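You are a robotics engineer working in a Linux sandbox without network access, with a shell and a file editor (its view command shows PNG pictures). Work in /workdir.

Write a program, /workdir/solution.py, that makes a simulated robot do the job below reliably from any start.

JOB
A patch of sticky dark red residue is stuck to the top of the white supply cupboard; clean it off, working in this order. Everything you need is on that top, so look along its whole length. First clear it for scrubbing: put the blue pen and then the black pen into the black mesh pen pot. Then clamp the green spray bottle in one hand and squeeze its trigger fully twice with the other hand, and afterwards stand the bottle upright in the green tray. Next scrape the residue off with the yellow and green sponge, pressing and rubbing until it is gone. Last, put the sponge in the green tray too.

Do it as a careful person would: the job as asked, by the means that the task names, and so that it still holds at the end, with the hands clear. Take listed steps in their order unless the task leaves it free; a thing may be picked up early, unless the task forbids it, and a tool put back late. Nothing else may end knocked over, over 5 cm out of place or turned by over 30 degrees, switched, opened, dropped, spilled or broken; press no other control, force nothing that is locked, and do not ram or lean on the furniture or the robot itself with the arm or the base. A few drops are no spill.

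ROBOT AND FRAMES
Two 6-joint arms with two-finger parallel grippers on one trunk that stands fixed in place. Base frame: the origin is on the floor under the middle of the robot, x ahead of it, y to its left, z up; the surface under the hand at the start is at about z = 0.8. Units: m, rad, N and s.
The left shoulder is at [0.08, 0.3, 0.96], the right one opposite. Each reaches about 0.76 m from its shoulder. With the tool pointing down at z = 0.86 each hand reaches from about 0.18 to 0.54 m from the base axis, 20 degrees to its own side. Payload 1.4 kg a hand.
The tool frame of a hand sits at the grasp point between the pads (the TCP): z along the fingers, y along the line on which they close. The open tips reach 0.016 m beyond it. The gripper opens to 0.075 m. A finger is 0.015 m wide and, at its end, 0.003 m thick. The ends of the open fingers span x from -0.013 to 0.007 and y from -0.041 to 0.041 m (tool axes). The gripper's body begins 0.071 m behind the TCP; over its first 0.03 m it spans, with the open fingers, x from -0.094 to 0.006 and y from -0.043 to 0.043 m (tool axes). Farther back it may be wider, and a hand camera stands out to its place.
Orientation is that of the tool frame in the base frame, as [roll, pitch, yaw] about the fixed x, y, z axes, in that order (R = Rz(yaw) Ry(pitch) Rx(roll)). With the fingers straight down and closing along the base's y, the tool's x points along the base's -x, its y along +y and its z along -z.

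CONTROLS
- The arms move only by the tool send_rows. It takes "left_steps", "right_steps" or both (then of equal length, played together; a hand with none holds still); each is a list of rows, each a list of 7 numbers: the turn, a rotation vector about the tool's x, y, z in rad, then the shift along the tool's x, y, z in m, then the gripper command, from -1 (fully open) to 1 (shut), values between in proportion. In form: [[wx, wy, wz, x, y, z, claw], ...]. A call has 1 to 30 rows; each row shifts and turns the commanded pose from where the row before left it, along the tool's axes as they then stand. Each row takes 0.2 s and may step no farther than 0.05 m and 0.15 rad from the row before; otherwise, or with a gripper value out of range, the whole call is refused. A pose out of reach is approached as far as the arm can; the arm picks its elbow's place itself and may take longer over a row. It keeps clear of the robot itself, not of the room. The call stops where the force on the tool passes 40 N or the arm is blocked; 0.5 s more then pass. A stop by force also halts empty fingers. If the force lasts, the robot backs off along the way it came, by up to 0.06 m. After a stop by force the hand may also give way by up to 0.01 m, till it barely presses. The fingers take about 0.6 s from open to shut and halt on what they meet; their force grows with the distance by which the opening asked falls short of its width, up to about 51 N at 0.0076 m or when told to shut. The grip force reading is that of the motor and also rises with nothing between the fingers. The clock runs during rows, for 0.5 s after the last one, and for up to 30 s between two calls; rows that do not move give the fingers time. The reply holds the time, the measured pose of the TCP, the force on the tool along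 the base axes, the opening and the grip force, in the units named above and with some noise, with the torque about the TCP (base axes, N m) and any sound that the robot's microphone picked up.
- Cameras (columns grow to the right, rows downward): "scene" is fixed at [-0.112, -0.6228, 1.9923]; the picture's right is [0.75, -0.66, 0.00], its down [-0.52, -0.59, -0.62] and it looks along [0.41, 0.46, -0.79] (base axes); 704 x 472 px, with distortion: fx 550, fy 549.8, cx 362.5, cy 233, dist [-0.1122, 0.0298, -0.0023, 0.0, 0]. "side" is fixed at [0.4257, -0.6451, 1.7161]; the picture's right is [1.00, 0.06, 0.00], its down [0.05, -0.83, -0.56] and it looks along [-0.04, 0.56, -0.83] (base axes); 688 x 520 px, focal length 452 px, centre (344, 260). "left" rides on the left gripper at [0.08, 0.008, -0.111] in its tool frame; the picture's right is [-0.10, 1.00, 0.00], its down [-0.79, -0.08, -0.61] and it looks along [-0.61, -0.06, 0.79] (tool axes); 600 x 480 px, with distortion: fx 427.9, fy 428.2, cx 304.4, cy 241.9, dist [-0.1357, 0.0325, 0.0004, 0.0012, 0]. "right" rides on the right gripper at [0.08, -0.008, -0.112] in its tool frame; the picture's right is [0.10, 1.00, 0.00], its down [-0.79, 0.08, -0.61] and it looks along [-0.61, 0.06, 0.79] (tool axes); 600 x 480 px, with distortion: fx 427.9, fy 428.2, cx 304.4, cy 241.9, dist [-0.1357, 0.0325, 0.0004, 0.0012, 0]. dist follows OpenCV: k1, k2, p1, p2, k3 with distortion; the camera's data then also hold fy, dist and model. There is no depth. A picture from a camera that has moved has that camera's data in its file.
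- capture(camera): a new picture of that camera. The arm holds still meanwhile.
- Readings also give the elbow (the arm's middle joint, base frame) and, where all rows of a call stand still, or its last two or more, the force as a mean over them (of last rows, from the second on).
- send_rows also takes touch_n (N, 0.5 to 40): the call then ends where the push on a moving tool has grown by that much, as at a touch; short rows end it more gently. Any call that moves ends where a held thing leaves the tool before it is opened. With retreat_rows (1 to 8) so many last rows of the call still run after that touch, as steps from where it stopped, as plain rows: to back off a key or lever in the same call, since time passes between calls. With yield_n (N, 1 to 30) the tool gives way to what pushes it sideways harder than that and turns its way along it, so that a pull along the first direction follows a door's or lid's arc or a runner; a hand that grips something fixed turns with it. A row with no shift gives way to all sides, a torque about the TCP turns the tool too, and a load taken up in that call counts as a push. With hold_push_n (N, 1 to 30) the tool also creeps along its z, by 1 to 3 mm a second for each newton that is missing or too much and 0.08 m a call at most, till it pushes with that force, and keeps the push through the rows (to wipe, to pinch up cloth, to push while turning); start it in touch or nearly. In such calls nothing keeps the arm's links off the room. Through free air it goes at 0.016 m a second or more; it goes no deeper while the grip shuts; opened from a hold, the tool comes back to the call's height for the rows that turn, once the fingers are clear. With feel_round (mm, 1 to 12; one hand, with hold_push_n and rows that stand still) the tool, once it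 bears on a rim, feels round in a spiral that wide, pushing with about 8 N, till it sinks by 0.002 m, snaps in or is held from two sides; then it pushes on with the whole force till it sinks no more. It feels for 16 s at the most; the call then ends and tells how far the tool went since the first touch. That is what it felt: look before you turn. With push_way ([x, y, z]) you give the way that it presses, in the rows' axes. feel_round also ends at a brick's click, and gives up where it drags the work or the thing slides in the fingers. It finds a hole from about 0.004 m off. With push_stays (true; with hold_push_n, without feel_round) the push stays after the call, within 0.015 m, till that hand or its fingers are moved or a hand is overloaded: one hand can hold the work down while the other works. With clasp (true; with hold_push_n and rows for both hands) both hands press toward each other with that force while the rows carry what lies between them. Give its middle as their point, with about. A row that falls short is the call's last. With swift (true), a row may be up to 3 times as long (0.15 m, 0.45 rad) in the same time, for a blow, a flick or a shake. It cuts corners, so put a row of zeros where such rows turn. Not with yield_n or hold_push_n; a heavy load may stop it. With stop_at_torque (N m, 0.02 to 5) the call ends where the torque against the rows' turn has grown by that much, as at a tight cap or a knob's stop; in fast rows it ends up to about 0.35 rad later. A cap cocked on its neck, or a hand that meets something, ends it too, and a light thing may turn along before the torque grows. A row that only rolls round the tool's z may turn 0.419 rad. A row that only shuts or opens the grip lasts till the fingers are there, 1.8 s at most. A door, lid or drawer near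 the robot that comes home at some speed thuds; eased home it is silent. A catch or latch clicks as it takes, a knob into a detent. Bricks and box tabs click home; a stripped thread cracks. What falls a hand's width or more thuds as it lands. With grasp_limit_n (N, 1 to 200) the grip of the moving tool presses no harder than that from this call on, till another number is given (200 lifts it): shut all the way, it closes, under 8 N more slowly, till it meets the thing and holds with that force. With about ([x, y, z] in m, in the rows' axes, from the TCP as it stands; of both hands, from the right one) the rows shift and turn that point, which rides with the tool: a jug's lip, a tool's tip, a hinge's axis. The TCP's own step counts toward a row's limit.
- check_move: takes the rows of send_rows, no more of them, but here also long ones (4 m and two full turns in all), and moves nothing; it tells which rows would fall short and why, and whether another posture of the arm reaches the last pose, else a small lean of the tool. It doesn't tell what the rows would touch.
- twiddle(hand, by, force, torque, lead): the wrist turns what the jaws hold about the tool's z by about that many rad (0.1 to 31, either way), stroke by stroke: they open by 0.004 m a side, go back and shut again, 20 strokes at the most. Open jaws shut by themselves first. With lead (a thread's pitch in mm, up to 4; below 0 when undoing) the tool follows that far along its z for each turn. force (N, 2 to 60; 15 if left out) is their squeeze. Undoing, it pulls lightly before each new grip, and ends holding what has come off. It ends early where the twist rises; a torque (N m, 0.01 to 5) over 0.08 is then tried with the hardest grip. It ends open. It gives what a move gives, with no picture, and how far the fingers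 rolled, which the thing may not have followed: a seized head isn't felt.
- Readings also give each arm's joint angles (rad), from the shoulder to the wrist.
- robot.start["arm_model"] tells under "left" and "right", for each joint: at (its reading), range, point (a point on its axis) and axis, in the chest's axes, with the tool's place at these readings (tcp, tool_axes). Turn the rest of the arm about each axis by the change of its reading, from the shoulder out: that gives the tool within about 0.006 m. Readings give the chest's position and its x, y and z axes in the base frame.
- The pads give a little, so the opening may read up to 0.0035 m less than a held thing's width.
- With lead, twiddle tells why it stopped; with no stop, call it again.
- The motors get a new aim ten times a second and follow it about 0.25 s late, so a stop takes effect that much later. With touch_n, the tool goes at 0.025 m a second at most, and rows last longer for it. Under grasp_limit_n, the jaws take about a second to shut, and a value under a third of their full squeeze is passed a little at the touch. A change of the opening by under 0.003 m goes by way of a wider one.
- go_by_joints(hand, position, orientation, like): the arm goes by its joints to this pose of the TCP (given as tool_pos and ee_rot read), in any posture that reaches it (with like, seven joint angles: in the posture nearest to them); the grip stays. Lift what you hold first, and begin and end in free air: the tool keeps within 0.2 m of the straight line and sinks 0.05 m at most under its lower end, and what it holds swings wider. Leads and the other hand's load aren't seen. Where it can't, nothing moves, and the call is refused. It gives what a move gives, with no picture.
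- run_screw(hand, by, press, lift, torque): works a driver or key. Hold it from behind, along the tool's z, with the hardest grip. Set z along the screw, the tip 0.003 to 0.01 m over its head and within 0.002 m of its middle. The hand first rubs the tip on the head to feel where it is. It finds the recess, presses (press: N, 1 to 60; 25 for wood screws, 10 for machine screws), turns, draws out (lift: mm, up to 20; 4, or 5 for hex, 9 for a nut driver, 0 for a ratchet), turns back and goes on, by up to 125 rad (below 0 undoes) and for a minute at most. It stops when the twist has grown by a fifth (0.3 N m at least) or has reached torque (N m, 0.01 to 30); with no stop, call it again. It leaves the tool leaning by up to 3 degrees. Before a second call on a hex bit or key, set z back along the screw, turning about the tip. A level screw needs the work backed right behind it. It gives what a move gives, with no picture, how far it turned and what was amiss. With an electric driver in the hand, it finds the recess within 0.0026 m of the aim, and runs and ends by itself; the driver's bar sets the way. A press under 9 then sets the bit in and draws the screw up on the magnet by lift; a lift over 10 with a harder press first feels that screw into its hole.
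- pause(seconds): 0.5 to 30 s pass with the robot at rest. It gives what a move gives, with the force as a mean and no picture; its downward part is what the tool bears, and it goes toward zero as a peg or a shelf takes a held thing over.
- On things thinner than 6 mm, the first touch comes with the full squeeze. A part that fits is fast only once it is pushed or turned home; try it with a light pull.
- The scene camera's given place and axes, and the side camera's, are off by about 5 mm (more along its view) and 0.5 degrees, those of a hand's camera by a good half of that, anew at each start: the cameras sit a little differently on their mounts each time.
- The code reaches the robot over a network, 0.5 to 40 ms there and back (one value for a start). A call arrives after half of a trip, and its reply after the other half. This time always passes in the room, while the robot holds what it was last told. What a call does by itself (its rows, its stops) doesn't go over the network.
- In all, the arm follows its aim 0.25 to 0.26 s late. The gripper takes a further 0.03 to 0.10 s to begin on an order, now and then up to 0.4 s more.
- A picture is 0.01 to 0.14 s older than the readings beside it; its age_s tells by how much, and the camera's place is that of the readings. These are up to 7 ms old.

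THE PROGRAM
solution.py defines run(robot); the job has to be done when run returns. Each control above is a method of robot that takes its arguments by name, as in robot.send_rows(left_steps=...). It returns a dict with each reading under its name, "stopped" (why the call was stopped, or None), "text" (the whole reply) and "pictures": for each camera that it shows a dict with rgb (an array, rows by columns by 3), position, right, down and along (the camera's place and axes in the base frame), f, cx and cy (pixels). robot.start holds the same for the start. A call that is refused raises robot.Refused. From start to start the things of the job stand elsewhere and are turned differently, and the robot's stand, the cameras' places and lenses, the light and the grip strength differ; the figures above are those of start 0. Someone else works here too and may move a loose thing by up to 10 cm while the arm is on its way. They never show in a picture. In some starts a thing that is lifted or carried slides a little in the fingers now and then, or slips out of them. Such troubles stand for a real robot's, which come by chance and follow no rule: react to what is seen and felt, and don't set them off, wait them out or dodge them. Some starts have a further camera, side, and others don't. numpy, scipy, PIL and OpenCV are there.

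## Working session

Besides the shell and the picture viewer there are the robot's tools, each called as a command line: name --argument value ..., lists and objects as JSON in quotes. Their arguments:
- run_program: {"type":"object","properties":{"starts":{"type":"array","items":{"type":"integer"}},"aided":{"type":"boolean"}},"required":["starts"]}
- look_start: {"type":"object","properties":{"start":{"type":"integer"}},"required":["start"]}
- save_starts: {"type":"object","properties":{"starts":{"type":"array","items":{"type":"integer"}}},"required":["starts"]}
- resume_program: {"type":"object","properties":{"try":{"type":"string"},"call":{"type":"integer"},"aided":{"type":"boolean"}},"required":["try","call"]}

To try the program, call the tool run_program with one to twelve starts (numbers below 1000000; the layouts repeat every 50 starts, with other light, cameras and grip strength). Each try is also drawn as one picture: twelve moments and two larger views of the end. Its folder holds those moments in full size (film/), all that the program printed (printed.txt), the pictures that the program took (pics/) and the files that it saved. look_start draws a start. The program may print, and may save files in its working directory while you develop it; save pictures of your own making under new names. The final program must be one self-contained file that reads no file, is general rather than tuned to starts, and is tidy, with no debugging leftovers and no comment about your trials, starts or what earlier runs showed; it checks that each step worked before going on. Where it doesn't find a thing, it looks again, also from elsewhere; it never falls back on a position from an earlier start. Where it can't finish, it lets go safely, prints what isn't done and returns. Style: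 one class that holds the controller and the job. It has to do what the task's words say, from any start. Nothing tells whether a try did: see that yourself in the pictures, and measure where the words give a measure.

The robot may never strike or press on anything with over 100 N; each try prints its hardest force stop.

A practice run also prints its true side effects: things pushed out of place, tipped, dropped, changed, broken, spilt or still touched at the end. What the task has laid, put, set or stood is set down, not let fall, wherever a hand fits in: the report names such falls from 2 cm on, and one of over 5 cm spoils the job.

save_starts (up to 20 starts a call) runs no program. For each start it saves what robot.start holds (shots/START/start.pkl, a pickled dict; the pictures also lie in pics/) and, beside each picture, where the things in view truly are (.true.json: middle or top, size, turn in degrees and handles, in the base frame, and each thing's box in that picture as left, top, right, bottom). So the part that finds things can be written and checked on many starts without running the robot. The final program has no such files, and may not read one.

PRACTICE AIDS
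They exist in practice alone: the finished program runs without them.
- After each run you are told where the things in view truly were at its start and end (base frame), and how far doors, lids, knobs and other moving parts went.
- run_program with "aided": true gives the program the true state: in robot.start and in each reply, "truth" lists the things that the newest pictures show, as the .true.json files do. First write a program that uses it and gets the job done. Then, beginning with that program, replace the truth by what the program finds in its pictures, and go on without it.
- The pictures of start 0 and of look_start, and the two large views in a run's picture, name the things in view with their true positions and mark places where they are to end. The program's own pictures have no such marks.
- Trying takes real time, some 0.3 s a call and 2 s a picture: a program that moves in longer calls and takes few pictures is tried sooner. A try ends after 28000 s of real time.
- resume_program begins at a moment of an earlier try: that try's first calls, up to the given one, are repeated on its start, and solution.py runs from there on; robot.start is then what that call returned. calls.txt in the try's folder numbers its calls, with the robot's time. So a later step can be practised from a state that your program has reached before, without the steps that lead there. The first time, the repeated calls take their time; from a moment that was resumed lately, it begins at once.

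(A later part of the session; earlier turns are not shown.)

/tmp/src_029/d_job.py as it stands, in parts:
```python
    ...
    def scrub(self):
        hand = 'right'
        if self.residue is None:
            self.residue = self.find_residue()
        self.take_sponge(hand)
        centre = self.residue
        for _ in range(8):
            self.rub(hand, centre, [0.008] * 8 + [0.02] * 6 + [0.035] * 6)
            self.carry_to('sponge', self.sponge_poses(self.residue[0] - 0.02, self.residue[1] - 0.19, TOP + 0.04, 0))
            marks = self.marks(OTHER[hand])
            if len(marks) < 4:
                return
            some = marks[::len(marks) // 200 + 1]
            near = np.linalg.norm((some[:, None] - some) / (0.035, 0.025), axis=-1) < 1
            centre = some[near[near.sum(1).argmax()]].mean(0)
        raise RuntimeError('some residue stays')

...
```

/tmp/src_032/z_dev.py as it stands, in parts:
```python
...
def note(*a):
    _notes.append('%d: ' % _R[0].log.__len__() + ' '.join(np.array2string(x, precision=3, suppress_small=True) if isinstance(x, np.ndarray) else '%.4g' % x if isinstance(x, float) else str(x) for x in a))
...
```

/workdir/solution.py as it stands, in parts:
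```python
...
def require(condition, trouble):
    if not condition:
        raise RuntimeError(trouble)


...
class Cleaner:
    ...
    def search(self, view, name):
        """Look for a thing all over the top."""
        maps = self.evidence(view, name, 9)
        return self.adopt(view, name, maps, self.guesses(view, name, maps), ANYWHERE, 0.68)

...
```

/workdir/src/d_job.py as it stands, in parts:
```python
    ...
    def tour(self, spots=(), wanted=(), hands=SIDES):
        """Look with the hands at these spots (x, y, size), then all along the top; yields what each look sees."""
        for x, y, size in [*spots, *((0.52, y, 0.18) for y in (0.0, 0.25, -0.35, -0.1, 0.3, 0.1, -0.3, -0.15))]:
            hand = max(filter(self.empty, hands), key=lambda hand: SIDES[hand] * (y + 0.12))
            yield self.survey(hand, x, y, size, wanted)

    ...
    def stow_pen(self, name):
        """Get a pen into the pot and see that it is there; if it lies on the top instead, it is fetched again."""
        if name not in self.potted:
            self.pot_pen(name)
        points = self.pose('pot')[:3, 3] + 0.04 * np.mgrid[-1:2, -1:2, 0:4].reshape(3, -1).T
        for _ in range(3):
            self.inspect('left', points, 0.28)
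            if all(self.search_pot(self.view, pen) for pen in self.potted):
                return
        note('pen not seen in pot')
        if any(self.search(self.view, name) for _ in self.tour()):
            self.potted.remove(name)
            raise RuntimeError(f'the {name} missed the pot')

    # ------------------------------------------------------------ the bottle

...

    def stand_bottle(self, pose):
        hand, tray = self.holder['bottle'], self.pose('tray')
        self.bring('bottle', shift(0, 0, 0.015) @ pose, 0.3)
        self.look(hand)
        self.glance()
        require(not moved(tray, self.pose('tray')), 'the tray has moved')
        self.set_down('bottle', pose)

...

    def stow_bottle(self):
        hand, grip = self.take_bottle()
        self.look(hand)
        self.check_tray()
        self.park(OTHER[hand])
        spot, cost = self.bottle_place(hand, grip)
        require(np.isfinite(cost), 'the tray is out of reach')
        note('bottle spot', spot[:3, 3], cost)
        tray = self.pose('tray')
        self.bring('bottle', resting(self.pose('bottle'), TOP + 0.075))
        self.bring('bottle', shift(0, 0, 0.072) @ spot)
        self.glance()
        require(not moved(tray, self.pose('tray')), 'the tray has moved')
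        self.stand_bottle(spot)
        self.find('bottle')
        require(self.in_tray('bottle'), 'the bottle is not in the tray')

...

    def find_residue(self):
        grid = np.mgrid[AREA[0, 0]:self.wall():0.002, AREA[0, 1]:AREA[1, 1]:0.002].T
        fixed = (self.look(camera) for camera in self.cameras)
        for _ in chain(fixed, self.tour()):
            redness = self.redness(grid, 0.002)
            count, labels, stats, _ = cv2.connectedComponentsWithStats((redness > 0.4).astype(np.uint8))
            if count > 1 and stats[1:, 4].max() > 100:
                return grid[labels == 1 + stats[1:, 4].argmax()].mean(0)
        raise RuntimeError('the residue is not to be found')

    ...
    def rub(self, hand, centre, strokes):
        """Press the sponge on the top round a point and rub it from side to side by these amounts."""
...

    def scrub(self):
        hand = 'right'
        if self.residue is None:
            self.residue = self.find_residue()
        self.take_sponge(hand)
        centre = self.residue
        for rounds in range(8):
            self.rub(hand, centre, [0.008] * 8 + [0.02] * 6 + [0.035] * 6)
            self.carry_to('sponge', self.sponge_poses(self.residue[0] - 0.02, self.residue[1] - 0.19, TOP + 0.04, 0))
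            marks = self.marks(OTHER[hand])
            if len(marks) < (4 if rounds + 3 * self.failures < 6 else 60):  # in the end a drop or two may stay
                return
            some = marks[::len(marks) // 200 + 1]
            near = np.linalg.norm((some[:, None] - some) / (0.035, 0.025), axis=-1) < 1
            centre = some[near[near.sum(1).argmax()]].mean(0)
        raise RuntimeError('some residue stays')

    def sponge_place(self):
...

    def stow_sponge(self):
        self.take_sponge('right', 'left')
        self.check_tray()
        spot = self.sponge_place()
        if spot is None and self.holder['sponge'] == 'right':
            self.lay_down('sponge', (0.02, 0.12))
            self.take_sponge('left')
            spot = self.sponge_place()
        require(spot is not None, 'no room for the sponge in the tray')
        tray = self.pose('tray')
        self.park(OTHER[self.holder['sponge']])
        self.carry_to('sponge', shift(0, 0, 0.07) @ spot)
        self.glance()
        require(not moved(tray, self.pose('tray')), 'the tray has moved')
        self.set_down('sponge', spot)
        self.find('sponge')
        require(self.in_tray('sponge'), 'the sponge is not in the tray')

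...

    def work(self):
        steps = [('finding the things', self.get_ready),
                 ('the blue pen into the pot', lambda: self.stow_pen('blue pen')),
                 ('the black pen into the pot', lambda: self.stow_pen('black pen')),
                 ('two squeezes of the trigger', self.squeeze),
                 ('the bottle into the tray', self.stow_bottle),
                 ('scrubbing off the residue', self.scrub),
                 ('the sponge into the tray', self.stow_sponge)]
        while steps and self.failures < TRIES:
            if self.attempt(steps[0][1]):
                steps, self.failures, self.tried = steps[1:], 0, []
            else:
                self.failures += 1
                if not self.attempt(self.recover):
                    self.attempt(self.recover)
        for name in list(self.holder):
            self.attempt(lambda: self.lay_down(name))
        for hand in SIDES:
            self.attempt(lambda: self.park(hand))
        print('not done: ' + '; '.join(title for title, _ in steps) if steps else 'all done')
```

View /workdir/view/a.png

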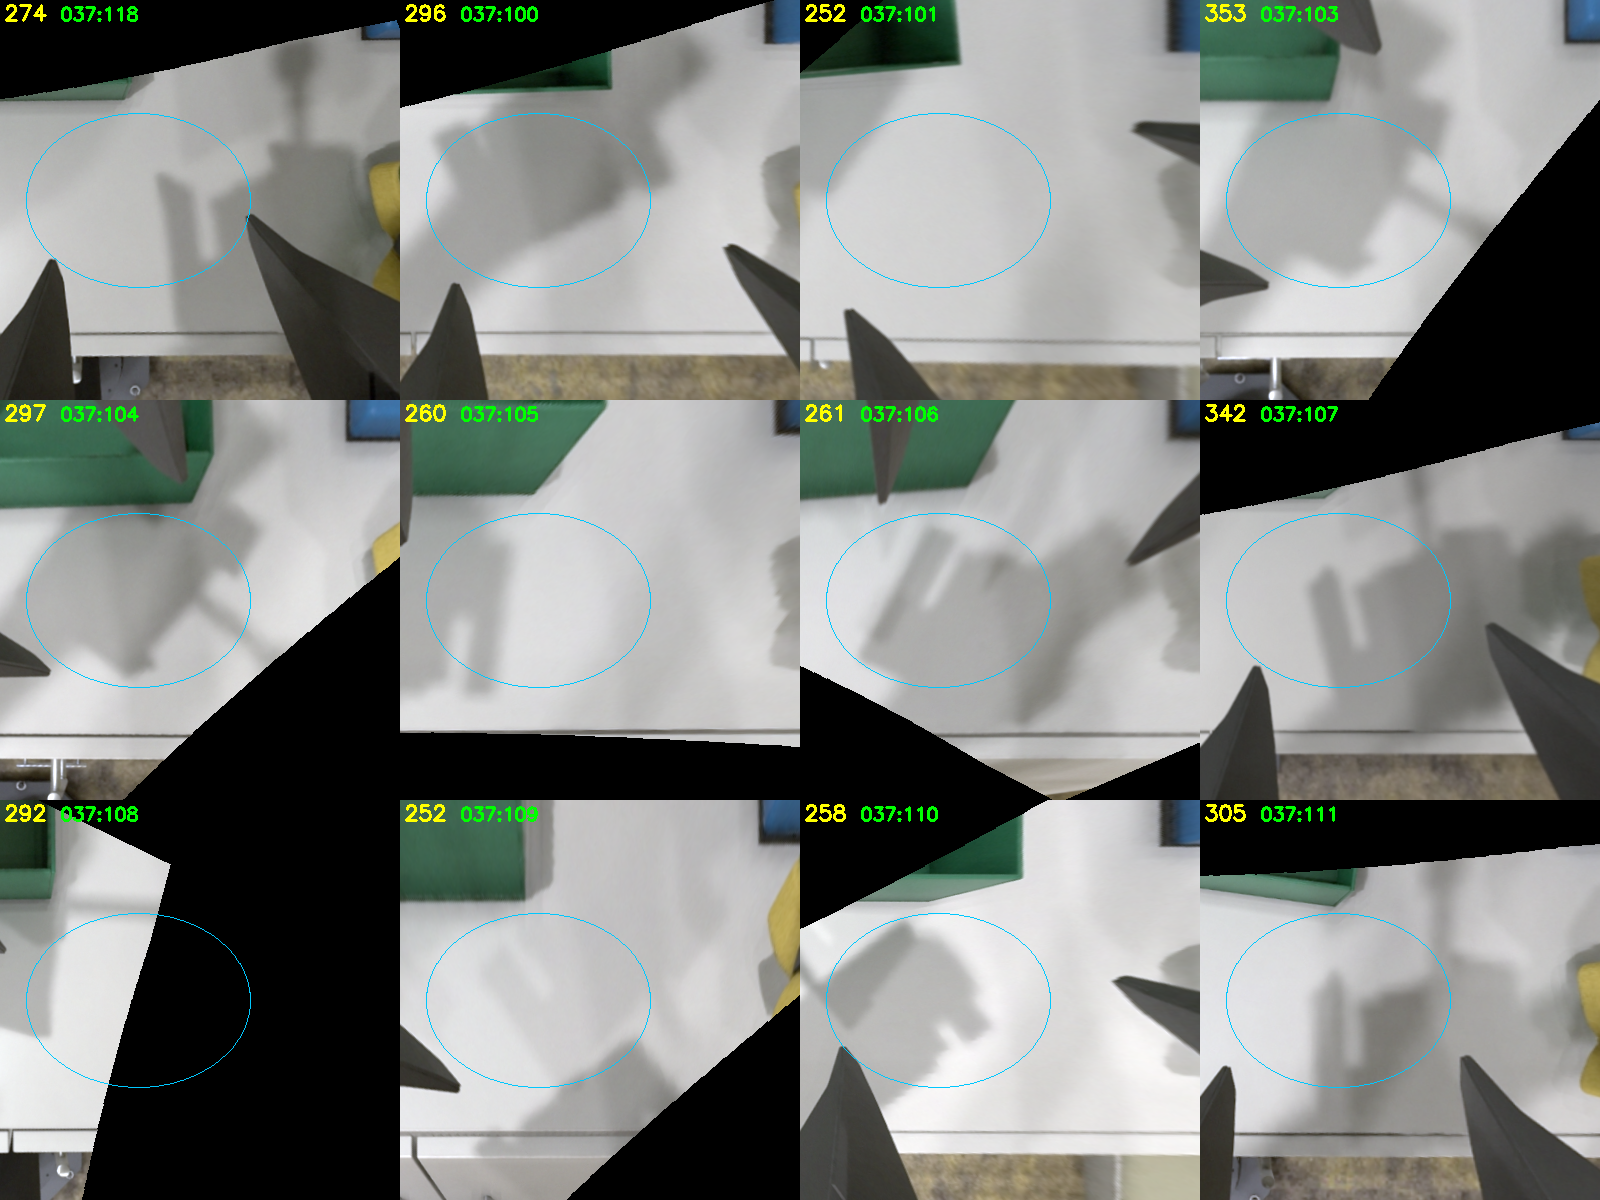

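```bash
cd /workdir && for r in 019 021 029 030 033 037; do for d in runs/${r}_*; do s=$(grep -E 'setback|not done' $d/printed.txt | tr '\n' ';' | cut -c1-260); [ -n "$s" ] && echo "$(basename $d): $s"; done; done; ls -d runs/019_* runs/021_* runs/029_* runs/030_* runs/033_* runs/037_* | wc -l; df -h /workdir | tail -1
```

```text
019_start12: setback: the blue pen has moved;
019_start16: setback: the blue pen is not seen at its place;
021_start18: setback: the black pen has moved;setback: the left arm did not arrive: stopped in row 9 (left hand): the arm was blocked; the commanded pose is now the measured one;
021_start19: setback: the blue pen has moved;
021_start20: setback: the blue pen has moved;
021_start21: setback: the left arm did not arrive: stopped in row 9 (left hand): the arm was blocked; the commanded pose is now the measured one;setback: the left arm did not arrive: stopped in row 6 (left hand): the arm was blocked; the commanded pose is now the measured 
021_start25: setback: the black pen has moved;
021_start27: setback: the blue pen slipped out of the fingers;setback: the blue pen slipped out of the fingers;
029_start27: setback: the bottle slipped out of the fingers;setback: the bottle slipped out of the fingers;setback: the bottle has moved;
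029_start53: setback: the black pen has moved;
029_start57: setback: the black pen has moved;
029_start58: setback: the fingers missed the blue pen;
030_start59: setback: the blue pen has moved;
030_start60: setback: the blue pen is not seen at its place;setback: the fingers missed the black pen;
033_start102: setback: the black pen is not seen in the fingers;setback: the black pen is not seen in the fingers;setback: out of the left arm's reach;
033_start68: setback: the black pen has moved;setback: no grip on the black pen;setback: no grip on the black pen;setback: no grip on the black pen;setback: no grip on the black pen;setback: no grip on the black pen;setback: no grip on the black pen;setback: no grip on the
033_start69: setback: the pot is not to be found;
033_start74: setback: the blue pen slipped out of the fingers;setback: the black pen has moved;
033_start75: setback: the fingers missed the blue pen;setback: the blue pen has turned in the fingers;
033_start78: setback: the blue pen has moved;
037_start103: setback: the blue pen has moved;
037_start104: setback: the blue pen has turned in the fingers;
72
/dev/vda        252G   12G   70G  15% /
```

View /workdir/runs/037_start104/film.png

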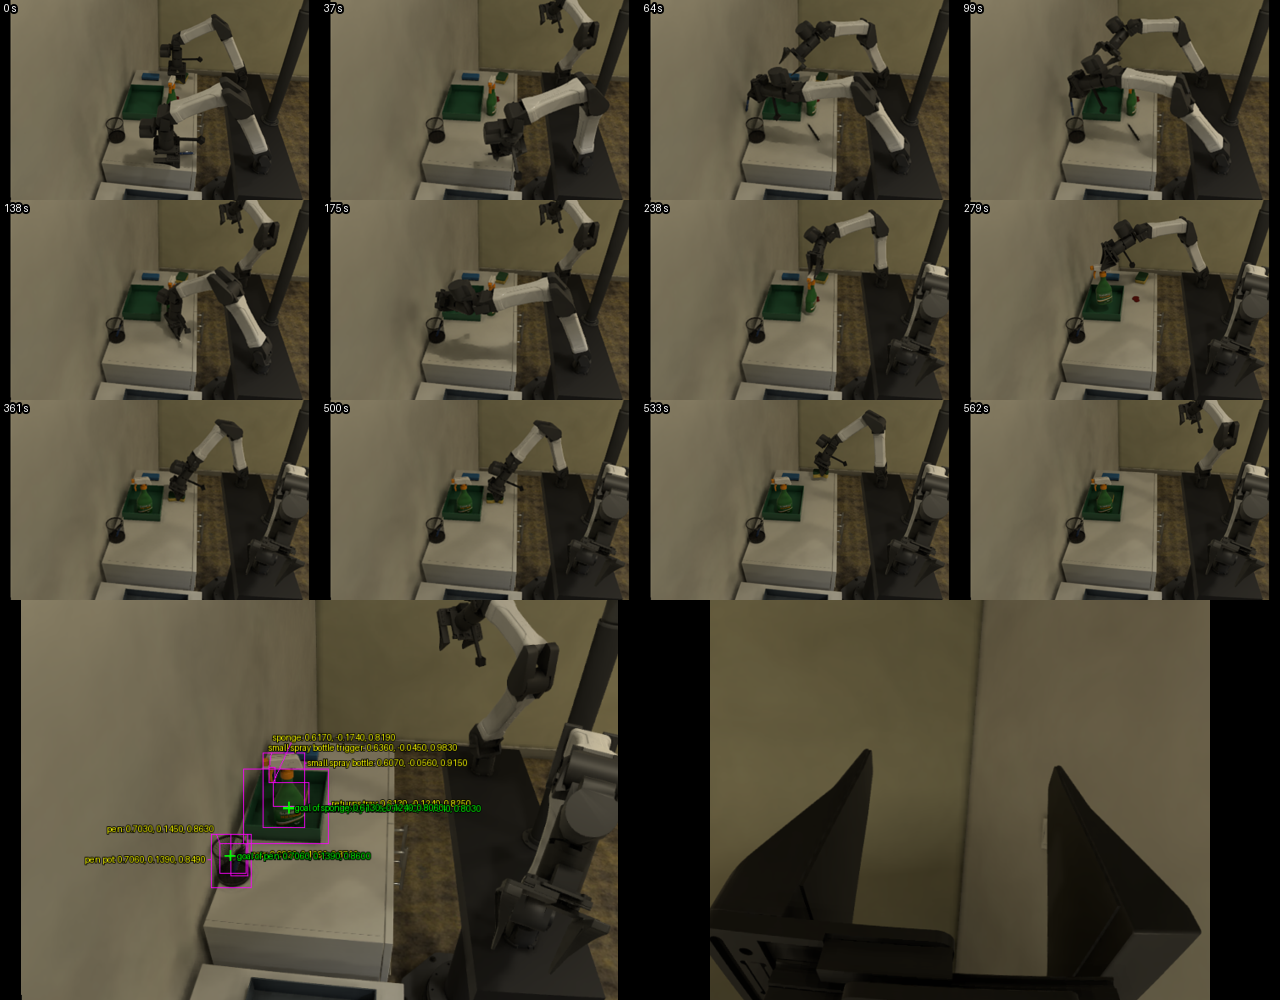

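```bash
cd /workdir && cp -r src /tmp/src_037 && python3 - <<'EOF'
p='src/d_job.py'
s=open(p).read()
def sub(a,b):
    global s
    assert s.count(a)==1,(a,s.count(a))
    s=s.replace(a,b)
sub("""        note('pen not seen in pot')
        if any(self.search(self.view, name) for _ in self.tour()):
            self.potted.remove(name)
            raise RuntimeError(f'the {name} missed the pot')
""","""        if any(self.search(self.view, name) for _ in self.tour()):
            self.potted.remove(name)
            raise RuntimeError(f'the {name} missed the pot')
        print(f'the {name} was let go in the pot and lies nowhere else, but is not clearly seen there')
""")
sub("""    def scrub(self):
        hand = 'right'
""","""    def scrub(self):
        \"\"\"Rub where most of the residue is left, and look, until none is seen.\"\"\"
        hand = 'right'
""")
sub("        for rounds in range(8):\n            self.rub(","        for _ in range(10):\n            self.rub(")
sub("""            if len(marks) < (4 if rounds + 3 * self.failures < 6 else 60):  # in the end a drop or two may stay
""","""            if len(marks) < 4:
""")
sub("""        raise RuntimeError('some residue stays')
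""","""        require(len(marks) < 60, 'some residue stays')
        print(f'a trace of about {len(marks)} square millimetres did not come off')
""")
sub("""    def find_residue(self):
""","""    def find_residue(self):
        \"\"\"The middle of the largest red patch on the top.\"\"\"
""")
sub("""    def stand_bottle(self, pose):
""","""    def stand_bottle(self, pose):
        \"\"\"Lower the bottle to just over a spot, look once more, and stand it there.\"\"\"
""")
sub("""    def stow_bottle(self):
""","""    def stow_bottle(self):
        \"\"\"Stand the bottle in the tray and see that it stands there.\"\"\"
""")
sub("""    def stow_sponge(self):
""","""    def stow_sponge(self):
        \"\"\"Put the sponge in the tray, changing hands if need be, and see that it lies there.\"\"\"
""")
sub("""    def work(self):
""","""    def work(self):
        \"\"\"Do the steps in order, each anew after a setback, and end with the hands empty and clear.\"\"\"
""")
open(p,'w').write(s)
EOF
cat > tools/build.sh <<'EOF'
#!/bin/bash
cd /workdir
if [ "$1" = final ]; then cat src/[a-y]_*.py | grep -vE '^\s+note\(' > solution.py; else cat src/[a-y]_*.py src/z_dev.py $1 > solution.py; fi
python3 -m py_compile solution.py
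EOF
tools/build.sh final && wc -l solution.py && grep -nE 'note|truth|open\(|pickle|TODO|debug' solution.py; awk 'length>120' solution.py; python3 -m pyflakes solution.py 2>&1 | head; grep -n 'print(' solution.py; grep -n '#' solution.py | grep -v -- '-----' | cut -c1-150; tail -32 solution.py
```

```text
1661 solution.py
python3.13: No module named pyflakes
1315:        print(f'the {name} was let go in the pot and lies nowhere else, but is not clearly seen there')
1563:        print(f'a trace of about {len(marks)} square millimetres did not come off')
1633:            print('setback:', trouble)
1657:        print('not done: ' + '; '.join(title for title, _ in steps) if steps else 'all done')
16:TOP = 0.8                                   # height of the cupboard top
17:AREA = np.array([[0.24, -0.56], [0.80, 0.44]])  # where things are looked for
18:EASY = (0.41, 0.48)                         # how far ahead things are put down in passing
22:TRIES = 8                                   # attempts at each step of the job
23:PRESS = 6.0                                 # N with which the sponge is pressed on
24:BOTTLE_WEIGHT = 6.0                         # N
26:# Uncertainties of a pose: three of its turn (rad) and three of its place (m).
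110:STIFFNESS = np.array([80, 80, 80, 10, 10, 10])                     # N m per rad
111:FRICTION = np.array([0.003, 0.004, 0.006, 0.005, 0.003, 0.003])    # how far a joint trails its command
154:# Spheres (x, y, z, radius) that cover the robot, each in the frame of its link.
181:# Hue range (degrees) and least saturation of each colour, in white-balanced log ratios.
251:TUFT = [(DARK, drum((0.098, 0.04, 0.04), (0.135, 0.056, 0.056)))]   # where pens may stick out of the pot
255:# Spheres (x, y, z, radius) round the things that are carried.
438:        self.load = {hand: NO_LOAD for hand in SIDES}             # the force the hand exerts, and where
440:        self.drift = {hand: np.zeros(6) for hand in SIDES}        # the way each joint last moved
441:        self.holder = {}      # name: the hand that holds the thing
442:        self.places = {}      # name: the pose that its estimate is counted from, in the tool frame if held
917:        heavy = self.load[hand][0][2] > 0  # under a weight the arm hangs so low that rows would count as blocked
1233:        if not 0.005 < width < 0.014:  # the tips have either caught on the top or passed over the pen
            for step in steps:
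                step()
        except (RuntimeError, self.robot.Refused) as trouble:
            print('setback:', trouble)
            return False
        return True

    def work(self):
        """Do the steps in order, each anew after a setback, and end with the hands empty and clear."""
        steps = [('finding the things', self.get_ready),
                 ('the blue pen into the pot', lambda: self.stow_pen('blue pen')),
                 ('the black pen into the pot', lambda: self.stow_pen('black pen')),
                 ('two squeezes of the trigger', self.squeeze),
                 ('the bottle into the tray', self.stow_bottle),
                 ('scrubbing off the residue', self.scrub),
                 ('the sponge into the tray', self.stow_sponge)]
        while steps and self.failures < TRIES:
            if self.attempt(steps[0][1]):
                steps, self.failures, self.tried = steps[1:], 0, []
            else:
                self.failures += 1
                if not self.attempt(self.recover):
                    self.attempt(self.recover)
        for name in list(self.holder):
            self.attempt(lambda: self.lay_down(name))
        for hand in SIDES:
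            self.attempt(lambda: self.park(hand))
        print('not done: ' + '; '.join(title for title, _ in steps) if steps else 'all done')


def run(robot):
    Cleaner(robot).work()
```

```bash
cd /workdir && python3 - <<'EOF'
import ast,re
src=open('solution.py').read()
t=ast.parse(src)
names=[]
for n in ast.walk(t):
    if isinstance(n,ast.FunctionDef): names.append(n.name)
for n in t.body:
    if isinstance(n,ast.Assign):
        for x in ast.walk(n.targets[0]):
            if isinstance(x,ast.Name): names.append(x.id)
print('used once only:',[n for n in names if len(re.findall(r'\b'+n+r'\b',src))<2])
# locals assigned but never read
for f in ast.walk(t):
    if isinstance(f,ast.FunctionDef):
        st={x.id for x in ast.walk(f) if isinstance(x,ast.Name) and isinstance(x.ctx,ast.Store)}|{a.arg for a in f.args.args}
        ld={x.id for x in ast.walk(f) if isinstance(x,ast.Name) and isinstance(x.ctx,ast.Load)}
        d=st-ld-{'_','self'}
        if d: print(f.name,d)
print([n.name for n in t.body if isinstance(n,ast.ClassDef)])
EOF
ls runs/037_start104/pics | tail -12; cat runs/037_start104/pics/$(ls runs/037_start104/pics | grep left.json | tail -1); tail -25 runs/037_start104/calls.txt | cut -c1-150
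```

```text
used once only: ['run', '__init__']
['Cleaner']
343_side.json
343_side.png
346_scene.json
346_scene.png
347_side.json
347_side.png
356_right.json
356_right.png
358_scene.json
358_scene.png
359_side.json
359_side.png
{"position": [0.3048, -0.1756, 1.0976], "right": [-0.6, 0.6744, -0.4303], "down": [0.575, 0.7375, 0.354], "along": [0.5561, -0.0351, -0.8304], "f": 427.9, "cx": 304.4, "cy": 241.9, "fy": 428.2, "dist": [-0.1357, 0.0325, 0.0004, 0.0012, 0], "model": "radial", "age_s": 0.087}293 515.7 s send_rows
294 518.3 s send_rows
295 522.8 s send_rows
296 525.5 s send_rows
297 525.5 s capture
298 529.1 s send_rows
299 533.0 s send_rows
300 533.1 s capture
301 533.4 s capture
302 537.5 s send_rows
303 539.2 s send_rows
304 539.2 s capture
305 539.6 s capture
306 542.6 s send_rows
307 543.8 s send_rows
308 544.9 s send_rows
309 546.0 s send_rows
310 547.4 s send_rows
311 549.1 s send_rows
312 552.6 s send_rows
313 556.4 s send_rows
314 556.4 s capture
315 561.8 s send_rows
316 561.9 s capture
317 562.3 s capture
```

run_program --starts '[30,31,32,33,34,35,36,37,38,39]'

```text
start 30: the program ran to its end; ended at 416 s after 239 calls; force stops 0; side effects: none; picture: runs/038_start30/film.png
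truly, at the start (base frame, m): pen middle [0.451, 0.235, 0.805], turned -43.0 degrees; pen pot middle [0.615, 0.145, 0.849], turned -23.0 degrees; pen middle [0.411, 0.034, 0.805], turned 78.0 degrees; small spray bottle middle [0.496, -0.072, 0.912], turned 127.0 degrees; small spray bottle trigger middle [0.515, -0.096, 0.98], turned to -0.0 degrees (shut 0.0, open 20.0); returns tray top [0.67, -0.06, 0.803], turned 0.0 degrees; sponge middle [0.599, -0.287, 0.816]; returns tray middle [0.67, -0.06, 0.825], turned 180.0 degrees; packed tray middle [0.526, 0.5, 0.755], turned -90.0 degrees; whiteboard wiper middle [0.67, -0.4, 0.814], turned -180.0 degrees; right supply cupboard door middle [0.375, -0.299, 0.541], turned to 0.0 degrees (shut 0.0, open 108.0); left supply cupboard door middle [0.375, 0.099, 0.541], turned to 0.0 degrees (shut 0.0, open 108.0)
truly, at the end (base frame, m): pen middle [0.617, 0.156, 0.863], turned 26.0 degrees; pen pot middle [0.615, 0.145, 0.849], turned -23.0 degrees; pen middle [0.628, 0.14, 0.864], turned 44.0 degrees; small spray bottle middle [0.656, -0.018, 0.915], turned 152.0 degrees; small spray bottle trigger middle [0.683, -0.032, 0.983], turned to -0.0 degrees (shut 0.0, open 20.0); returns tray top [0.67, -0.06, 0.803], turned 0.0 degrees; sponge middle [0.685, -0.123, 0.819]; returns tray middle [0.67, -0.06, 0.825], turned 180.0 degrees
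truly, parts that move: small spray bottle trigger turns from 0 (shut) to 20 (open) degrees: -0 at the start, -0 to 20 on the way, -0 at the end; right supply cupboard door turns from 0 (shut) to 108 (open) degrees: 0 at the start, 0 to 0 on the way, 0 at the end; left supply cupboard door turns from 0 (shut) to 108 (open) degrees: 0 at the start, 0 to 0 on the way, 0 at the end
all done

start 31: the program ran to its end; ended at 531 s after 305 calls; force stops 0; side effects: none; picture: runs/038_start31/film.png
truly, at the start (base frame, m): pen middle [0.449, 0.139, 0.805], turned 170.0 degrees; pen pot middle [0.737, 0.226, 0.849], turned -104.0 degrees; pen middle [0.484, -0.011, 0.805], turned 3.0 degrees; small spray bottle middle [0.492, -0.089, 0.912], turned 162.0 degrees; small spray bottle trigger middle [0.521, -0.098, 0.98], turned to -0.0 degrees (shut 0.0, open 20.0); returns tray top [0.67, -0.06, 0.803], turned 0.0 degrees; sponge middle [0.451, -0.377, 0.816]; returns tray middle [0.67, -0.06, 0.825], turned 180.0 degrees; packed tray middle [0.526, 0.5, 0.755], turned -90.0 degrees; whiteboard wiper middle [0.67, -0.4, 0.814], turned -180.0 degrees; right supply cupboard door middle [0.375, -0.299, 0.541], turned to 0.0 degrees (shut 0.0, open 108.0); left supply cupboard door middle [0.375, 0.099, 0.541], turned to 0.0 degrees (shut 0.0, open 108.0)
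truly, at the end (base frame, m): pen middle [0.743, 0.227, 0.862], turned 168.0 degrees; pen pot middle [0.737, 0.226, 0.849], turned -104.0 degrees; pen middle [0.743, 0.215, 0.863], turned -9.0 degrees; small spray bottle middle [0.657, 0.005, 0.915], turned -148.0 degrees; small spray bottle trigger middle [0.683, 0.021, 0.983], turned to -0.0 degrees (shut 0.0, open 20.0); returns tray top [0.67, -0.06, 0.803], turned 0.0 degrees; sponge middle [0.669, -0.094, 0.819]; returns tray middle [0.67, -0.06, 0.825], turned 180.0 degrees
truly, parts that move: small spray bottle trigger turns from 0 (shut) to 20 (open) degrees: -0 at the start, -0 to 20 on the way, -0 at the end; right supply cupboard door turns from 0 (shut) to 108 (open) degrees: 0 at the start, 0 to 0 on the way, 0 at the end; left supply cupboard door turns from 0 (shut) to 108 (open) degrees: 0 at the start, 0 to 0 on the way, 0 at the end
setback: the black pen has moved
all done

start 32: the program ran to its end; ended at 549 s after 306 calls; force stops 0; side effects: none; picture: runs/038_start32/film.png
truly, at the start (base frame, m): pen middle [0.339, 0.373, 0.805], turned 157.0 degrees; pen pot middle [0.57, 0.313, 0.849], turned -165.0 degrees; pen middle [0.355, 0.206, 0.805], turned -13.0 degrees; small spray bottle middle [0.419, 0.099, 0.912], turned -100.0 degrees; small spray bottle trigger middle [0.425, 0.13, 0.98], turned to -0.0 degrees (shut 0.0, open 20.0); returns tray top [0.593, 0.057, 0.803], turned 178.0 degrees; sponge middle [0.391, -0.315, 0.816]; returns tray middle [0.593, 0.057, 0.825], turned -2.0 degrees; whiteboard wiper middle [0.57, -0.3, 0.814], turned -180.0 degrees; packed tray middle [0.426, 0.6, 0.755], turned -90.0 degrees; right supply cupboard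 door middle [0.275, -0.199, 0.541], turned to 0.0 degrees (shut 0.0, open 108.0); left supply cupboard door middle [0.275, 0.199, 0.541], turned to 0.0 degrees (shut 0.0, open 108.0)
truly, at the end (base frame, m): pen middle [0.571, 0.306, 0.863], turned 143.0 degrees; pen pot middle [0.57, 0.313, 0.849], turned -165.0 degrees; pen middle [0.591, 0.308, 0.87], turned -50.0 degrees; small spray bottle middle [0.576, 0.126, 0.915], turned -141.0 degrees; small spray bottle trigger middle [0.6, 0.145, 0.983], turned to -0.0 degrees (shut 0.0, open 20.0); returns tray top [0.594, 0.058, 0.803], turned 178.0 degrees; sponge middle [0.604, 0.027, 0.819]; returns tray middle [0.594, 0.058, 0.825], turned -2.0 degrees
truly, parts that move: small spray bottle trigger turns from 0 (shut) to 20 (open) degrees: -0 at the start, -0 to 20 on the way, -0 at the end; right supply cupboard door turns from 0 (shut) to 108 (open) degrees: 0 at the start, 0 to 0 on the way, 0 at the end; left supply cupboard door turns from 0 (shut) to 108 (open) degrees: 0 at the start, 0 to 0 on the way, 0 at the end
all done

start 33: the program ran to its end; ended at 445 s after 241 calls; force stops 0; side effects: none; picture: runs/038_start33/film.png
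truly, at the start (base frame, m): pen middle [0.394, 0.228, 0.805], turned 99.0 degrees; pen pot middle [0.588, 0.202, 0.849], turned -65.0 degrees; pen middle [0.385, 0.098, 0.805], turned 156.0 degrees; small spray bottle middle [0.39, -0.081, 0.912], turned -180.0 degrees; small spray bottle trigger middle [0.421, -0.081, 0.98], turned to -0.0 degrees (shut 0.0, open 20.0); returns tray top [0.57, -0.06, 0.803], turned 0.0 degrees; sponge middle [0.508, -0.279, 0.816]; returns tray middle [0.57, -0.06, 0.825], turned 180.0 degrees; whiteboard wiper middle [0.57, -0.4, 0.814], turned -180.0 degrees; packed tray middle [0.426, 0.5, 0.755], turned -90.0 degrees; right supply cupboard door middle [0.275, -0.299, 0.541], turned to 0.0 degrees (shut 0.0, open 108.0); left supply cupboard door middle [0.275, 0.099, 0.541], turned to 0.0 degrees (shut 0.0, open 108.0)
truly, at the end (base frame, m): pen middle [0.595, 0.198, 0.863], turned -1.0 degrees; pen pot middle [0.588, 0.202, 0.849], turned -65.0 degrees; pen middle [0.593, 0.208, 0.863], turned 179.0 degrees; small spray bottle middle [0.588, 0.005, 0.915], turned -155.0 degrees; small spray bottle trigger middle [0.616, 0.018, 0.983], turned to -0.0 degrees (shut 0.0, open 20.0); returns tray top [0.57, -0.06, 0.803], turned 0.0 degrees; sponge middle [0.578, -0.11, 0.819]; returns tray middle [0.57, -0.06, 0.825], turned 180.0 degrees
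truly, parts that move: small spray bottle trigger turns from 0 (shut) to 20 (open) degrees: -0 at the start, -0 to 20 on the way, -0 at the end; right supply cupboard door turns from 0 (shut) to 108 (open) degrees: 0 at the start, 0 to 0 on the way, 0 at the end; left supply cupboard door turns from 0 (shut) to 108 (open) degrees: 0 at the start, 0 to 0 on the way, 0 at the end
all done

start 34: the program ran to its end; ended at 598 s after 325 calls; force stops 0; side effects: none; picture: runs/038_start34/film.png
truly, at the start (base frame, m): pen middle [0.418, 0.281, 0.805], turned -102.0 degrees; pen pot middle [0.571, 0.211, 0.849], turned 132.0 degrees; pen middle [0.339, 0.134, 0.805], turned -7.0 degrees; small spray bottle middle [0.37, -0.032, 0.912], turned -151.0 degrees; small spray bottle trigger middle [0.397, -0.017, 0.98], turned to -0.0 degrees (shut 0.0, open 20.0); returns tray top [0.573, -0.066, 0.803], turned -10.0 degrees; sponge middle [0.386, -0.334, 0.816]; returns tray middle [0.573, -0.066, 0.825], turned 170.0 degrees; whiteboard wiper middle [0.57, -0.35, 0.814], turned -180.0 degrees; packed tray middle [0.426, 0.55, 0.755], turned -90.0 degrees; right supply cupboard door middle [0.275, -0.249, 0.541], turned to 0.0 degrees (shut 0.0, open 108.0); left supply cupboard door middle [0.275, 0.149, 0.541], turned to 0.0 degrees (shut 0.0, open 108.0)
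truly, at the end (base frame, m): pen middle [0.577, 0.203, 0.863], turned -13.0 degrees; pen pot middle [0.571, 0.211, 0.849], turned 132.0 degrees; pen middle [0.595, 0.212, 0.872], turned -35.0 degrees; small spray bottle middle [0.574, -0.001, 0.915], turned -160.0 degrees; small spray bottle trigger middle [0.603, 0.01, 0.983], turned to -0.0 degrees (shut 0.0, open 20.0); returns tray top [0.575, -0.065, 0.803], turned -10.0 degrees; sponge middle [0.564, -0.113, 0.819]; returns tray middle [0.575, -0.065, 0.825], turned 170.0 degrees
truly, parts that move: small spray bottle trigger turns from 0 (shut) to 20 (open) degrees: -0 at the start, -0 to 20 on the way, -0 at the end; right supply cupboard door turns from 0 (shut) to 108 (open) degrees: 0 at the start, 0 to 0 on the way, 0 at the end; left supply cupboard door turns from 0 (shut) to 108 (open) degrees: 0 at the start, 0 to 0 on the way, 0 at the end
all done

start 35: the program ran to its end; ended at 538 s after 308 calls; force stops 0; side effects: none; picture: runs/038_start35/film.png
truly, at the start (base frame, m): pen middle [0.458, 0.193, 0.805], turned -53.0 degrees; pen pot middle [0.733, 0.221, 0.849], turned -95.0 degrees; small spray bottle middle [0.498, -0.1, 0.912], turned -180.0 degrees; small spray bottle trigger middle [0.529, -0.1, 0.98], turned to -0.0 degrees (shut 0.0, open 20.0); returns tray top [0.691, -0.025, 0.803], turned 0.0 degrees; sponge middle [0.51, -0.334, 0.816]; returns tray middle [0.691, -0.025, 0.825], turned -180.0 degrees; packed tray middle [0.526, 0.5, 0.755], turned -90.0 degrees; whiteboard wiper middle [0.67, -0.4, 0.814], turned -180.0 degrees; right supply cupboard door middle [0.375, -0.299, 0.541], turned to 0.0 degrees (shut 0.0, open 108.0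); left supply cupboard door middle [0.375, 0.099, 0.541], turned to 0.0 degrees (shut 0.0, open 108.0)
truly, at the end (base frame, m): pen middle [0.732, 0.232, 0.863], turned 41.0 degrees; pen pot middle [0.733, 0.221, 0.849], turned -95.0 degrees; pen middle [0.749, 0.219, 0.865], turned 64.0 degrees; small spray bottle middle [0.677, 0.032, 0.915], turned 157.0 degrees; small spray bottle trigger middle [0.705, 0.02, 0.983], turned to -0.0 degrees (shut 0.0, open 20.0); returns tray top [0.691, -0.025, 0.803], turned 0.0 degrees; sponge middle [0.698, -0.075, 0.819]; returns tray middle [0.691, -0.025, 0.825], turned -180.0 degrees
truly, parts that move: small spray bottle trigger turns from 0 (shut) to 20 (open) degrees: -0 at the start, -0 to 20 on the way, -0 at the end; right supply cupboard door turns from 0 (shut) to 108 (open) degrees: 0 at the start, 0 to 0 on the way, 0 at the end; left supply cupboard door turns from 0 (shut) to 108 (open) degrees: 0 at the start, 0 to 0 on the way, 0 at the end
setback: the black pen has moved
all done

start 36: the program ran to its end; ended at 584 s after 320 calls; force stops 0; side effects: none; picture: runs/038_start36/film.png
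truly, at the start (base frame, m): pen middle [0.351, 0.296, 0.805], turned -156.0 degrees; pen pot middle [0.515, 0.249, 0.849], turned -102.0 degrees; pen middle [0.378, 0.068, 0.805], turned -115.0 degrees; small spray bottle middle [0.398, -0.05, 0.912], turned -180.0 degrees; small spray bottle trigger middle [0.429, -0.05, 0.98], turned to -0.0 degrees (shut 0.0, open 20.0); returns tray top [0.57, -0.01, 0.803], turned 0.0 degrees; sponge middle [0.432, -0.331, 0.816]; returns tray middle [0.57, -0.01, 0.825], turned 180.0 degrees; whiteboard wiper middle [0.57, -0.35, 0.814], turned -180.0 degrees; packed tray middle [0.426, 0.55, 0.755], turned -90.0 degrees; right supply cupboard door middle [0.275, -0.249, 0.541], turned to 0.0 degrees (shut 0.0, open 108.0); left supply cupboard door middle [0.275, 0.149, 0.541], turned to 0.0 degrees (shut 0.0, open 108.0)
truly, at the end (base frame, m): pen middle [0.52, 0.246, 0.862], turned 172.0 degrees; pen pot middle [0.515, 0.249, 0.849], turned -102.0 degrees; pen middle [0.524, 0.262, 0.864], turned 163.0 degrees; small spray bottle middle [0.564, 0.061, 0.915], turned -145.0 degrees; small spray bottle trigger middle [0.589, 0.078, 0.983], turned to -0.0 degrees (shut 0.0, open 20.0); returns tray top [0.57, -0.01, 0.803], turned 0.0 degrees; sponge middle [0.604, -0.275, 0.816]; returns tray middle [0.57, -0.01, 0.825], turned 180.0 degrees
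truly, parts that move: small spray bottle trigger turns from 0 (shut) to 20 (open) degrees: -0 at the start, -0 to 20 on the way, -0 at the end; right supply cupboard door turns from 0 (shut) to 108 (open) degrees: 0 at the start, 0 to 0 on the way, 0 at the end; left supply cupboard door turns from 0 (shut) to 108 (open) degrees: 0 at the start, 0 to 0 on the way, 0 at the end
setback: the sponge is not in the tray
setback: no grip on the sponge
setback: no grip on the sponge
setback: no grip on the sponge
setback: no grip on the sponge
setback: no grip on the sponge
setback: no grip on the sponge
setback: no grip on the sponge
not done: the sponge into the tray

start 37: the program ran to its end; ended at 580 s after 329 calls; force stops 0; side effects: none; picture: runs/038_start37/film.png
truly, at the start (base frame, m): pen middle [0.467, 0.259, 0.805], turned -23.0 degrees; pen pot middle [0.637, 0.259, 0.849], turned 49.0 degrees; pen middle [0.413, 0.12, 0.805], turned -65.0 degrees; small spray bottle middle [0.448, 0.0, 0.912], turned -180.0 degrees; small spray bottle trigger middle [0.479, 0.0, 0.98], turned to -0.0 degrees (shut 0.0, open 20.0); returns tray top [0.62, 0.04, 0.803], turned 0.0 degrees; sponge middle [0.557, -0.22, 0.816]; returns tray middle [0.62, 0.04, 0.825], turned 180.0 degrees; whiteboard wiper middle [0.62, -0.3, 0.814], turned -180.0 degrees; packed tray middle [0.476, 0.6, 0.755], turned -90.0 degrees; right supply cupboard door middle [0.325, -0.199, 0.541], turned to 0.0 degrees (shut 0.0, open 108.0); left supply cupboard door middle [0.325, 0.199, 0.541], turned to 0.0 degrees (shut 0.0, open 108.0)
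truly, at the end (base frame, m): pen middle [0.639, 0.251, 0.863], turned -43.0 degrees; pen pot middle [0.637, 0.259, 0.849], turned 49.0 degrees; pen middle [0.65, 0.263, 0.863], turned 127.0 degrees; small spray bottle middle [0.626, 0.1, 0.915], turned 157.0 degrees; small spray bottle trigger middle [0.654, 0.088, 0.983], turned to -0.0 degrees (shut 0.0, open 20.0); returns tray top [0.621, 0.04, 0.803], turned 0.0 degrees; sponge middle [0.617, -0.003, 0.819]; returns tray middle [0.621, 0.04, 0.825], turned 180.0 degrees
truly, parts that move: small spray bottle trigger turns from 0 (shut) to 20 (open) degrees: -0 at the start, -0 to 20 on the way, -0 at the end; right supply cupboard door turns from 0 (shut) to 108 (open) degrees: 0 at the start, 0 to 0 on the way, 0 at the end; left supply cupboard door turns from 0 (shut) to 108 (open) degrees: 0 at the start, 0 to 0 on the way, 0 at the end
all done

start 38: the program ran to its end; ended at 684 s after 413 calls; force stops 0; side effects: none; picture: runs/038_start38/film.png
truly, at the start (base frame, m): pen middle [0.437, 0.295, 0.805], turned 175.0 degrees; pen pot middle [0.662, 0.314, 0.849], turned -171.0 degrees; pen middle [0.419, 0.182, 0.805], turned 60.0 degrees; small spray bottle middle [0.41, -0.045, 0.912], turned -3.0 degrees; small spray bottle trigger middle [0.379, -0.043, 0.98], turned to -0.0 degrees (shut 0.0, open 20.0); returns tray top [0.622, 0.042, 0.803], turned 170.0 degrees; sponge middle [0.487, -0.302, 0.816]; returns tray middle [0.622, 0.042, 0.825], turned -10.0 degrees; whiteboard wiper middle [0.62, -0.35, 0.814], turned -180.0 degrees; packed tray middle [0.476, 0.55, 0.755], turned -90.0 degrees; right supply cupboard door middle [0.325, -0.249, 0.541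], turned to 0.0 degrees (shut 0.0, open 108.0); left supply cupboard door middle [0.325, 0.149, 0.541], turned to 0.0 degrees (shut 0.0, open 108.0)
truly, at the end (base frame, m): pen middle [0.669, 0.313, 0.862], turned -165.0 degrees; pen pot middle [0.662, 0.314, 0.849], turned -171.0 degrees; pen middle [0.68, 0.329, 0.872], turned -5.0 degrees; small spray bottle middle [0.615, 0.098, 0.915], turned 150.0 degrees; small spray bottle trigger middle [0.642, 0.083, 0.983], turned to -0.0 degrees (shut 0.0, open 20.0); returns tray top [0.623, 0.041, 0.803], turned 170.0 degrees; sponge middle [0.608, 0.001, 0.819]; returns tray middle [0.623, 0.041, 0.825], turned -10.0 degrees
truly, parts that move: small spray bottle trigger turns from 0 (shut) to 20 (open) degrees: -0 at the start, -0 to 20 on the way, -0 at the end; right supply cupboard door turns from 0 (shut) to 108 (open) degrees: 0 at the start, 0 to 0 on the way, 0 at the end; left supply cupboard door turns from 0 (shut) to 108 (open) degrees: 0 at the start, 0 to 0 on the way, 0 at the end
setback: the bottle slipped out of the fingers
setback: the bottle slipped out of the fingers
setback: the bottle slipped out of the fingers
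setback: the bottle slipped out of the fingers
all done

start 39: the program ran to its end; ended at 474 s after 263 calls; force stops 0; side effects: none; picture: runs/038_start39/film.png
truly, at the start (base frame, m): pen middle [0.385, 0.296, 0.805], turned 45.0 degrees; pen pot middle [0.602, 0.238, 0.849], turned 158.0 degrees; pen middle [0.379, 0.097, 0.805], turned 51.0 degrees; small spray bottle middle [0.416, -0.036, 0.912], turned -174.0 degrees; small spray bottle trigger middle [0.447, -0.033, 0.98], turned to -0.0 degrees (shut 0.0, open 20.0); returns tray top [0.62, -0.01, 0.803], turned 0.0 degrees; sponge middle [0.392, -0.281, 0.816]; returns tray middle [0.62, -0.01, 0.825], turned 180.0 degrees; whiteboard wiper middle [0.62, -0.35, 0.814], turned -180.0 degrees; packed tray middle [0.476, 0.55, 0.755], turned -90.0 degrees; right supply cupboard door middle [0.325, -0.249, 0.541], turned to 0.0 degrees (shut 0.0, open 108.0); left supply cupboard door middle [0.325, 0.149, 0.541], turned to 0.0 degrees (shut 0.0, open 108.0)
truly, at the end (base frame, m): pen middle [0.607, 0.232, 0.863], turned -18.0 degrees; pen pot middle [0.602, 0.238, 0.849], turned 158.0 degrees; pen middle [0.624, 0.24, 0.871], turned -35.0 degrees; small spray bottle middle [0.64, 0.049, 0.915], turned 156.0 degrees; small spray bottle trigger middle [0.668, 0.037, 0.983], turned to -0.0 degrees (shut 0.0, open 20.0); returns tray top [0.621, -0.01, 0.803], turned 0.0 degrees; sponge middle [0.613, -0.053, 0.819]; returns tray middle [0.621, -0.01, 0.825], turned 180.0 degrees
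truly, parts that move: small spray bottle trigger turns from 0 (shut) to 20 (open) degrees: -0 at the start, -0 to 20 on the way, -0 at the end; right supply cupboard door turns from 0 (shut) to 108 (open) degrees: 0 at the start, 0 to 0 on the way, 0 at the end; left supply cupboard door turns from 0 (shut) to 108 (open) degrees: 0 at the start, 0 to 0 on the way, 0 at the end
all done
```

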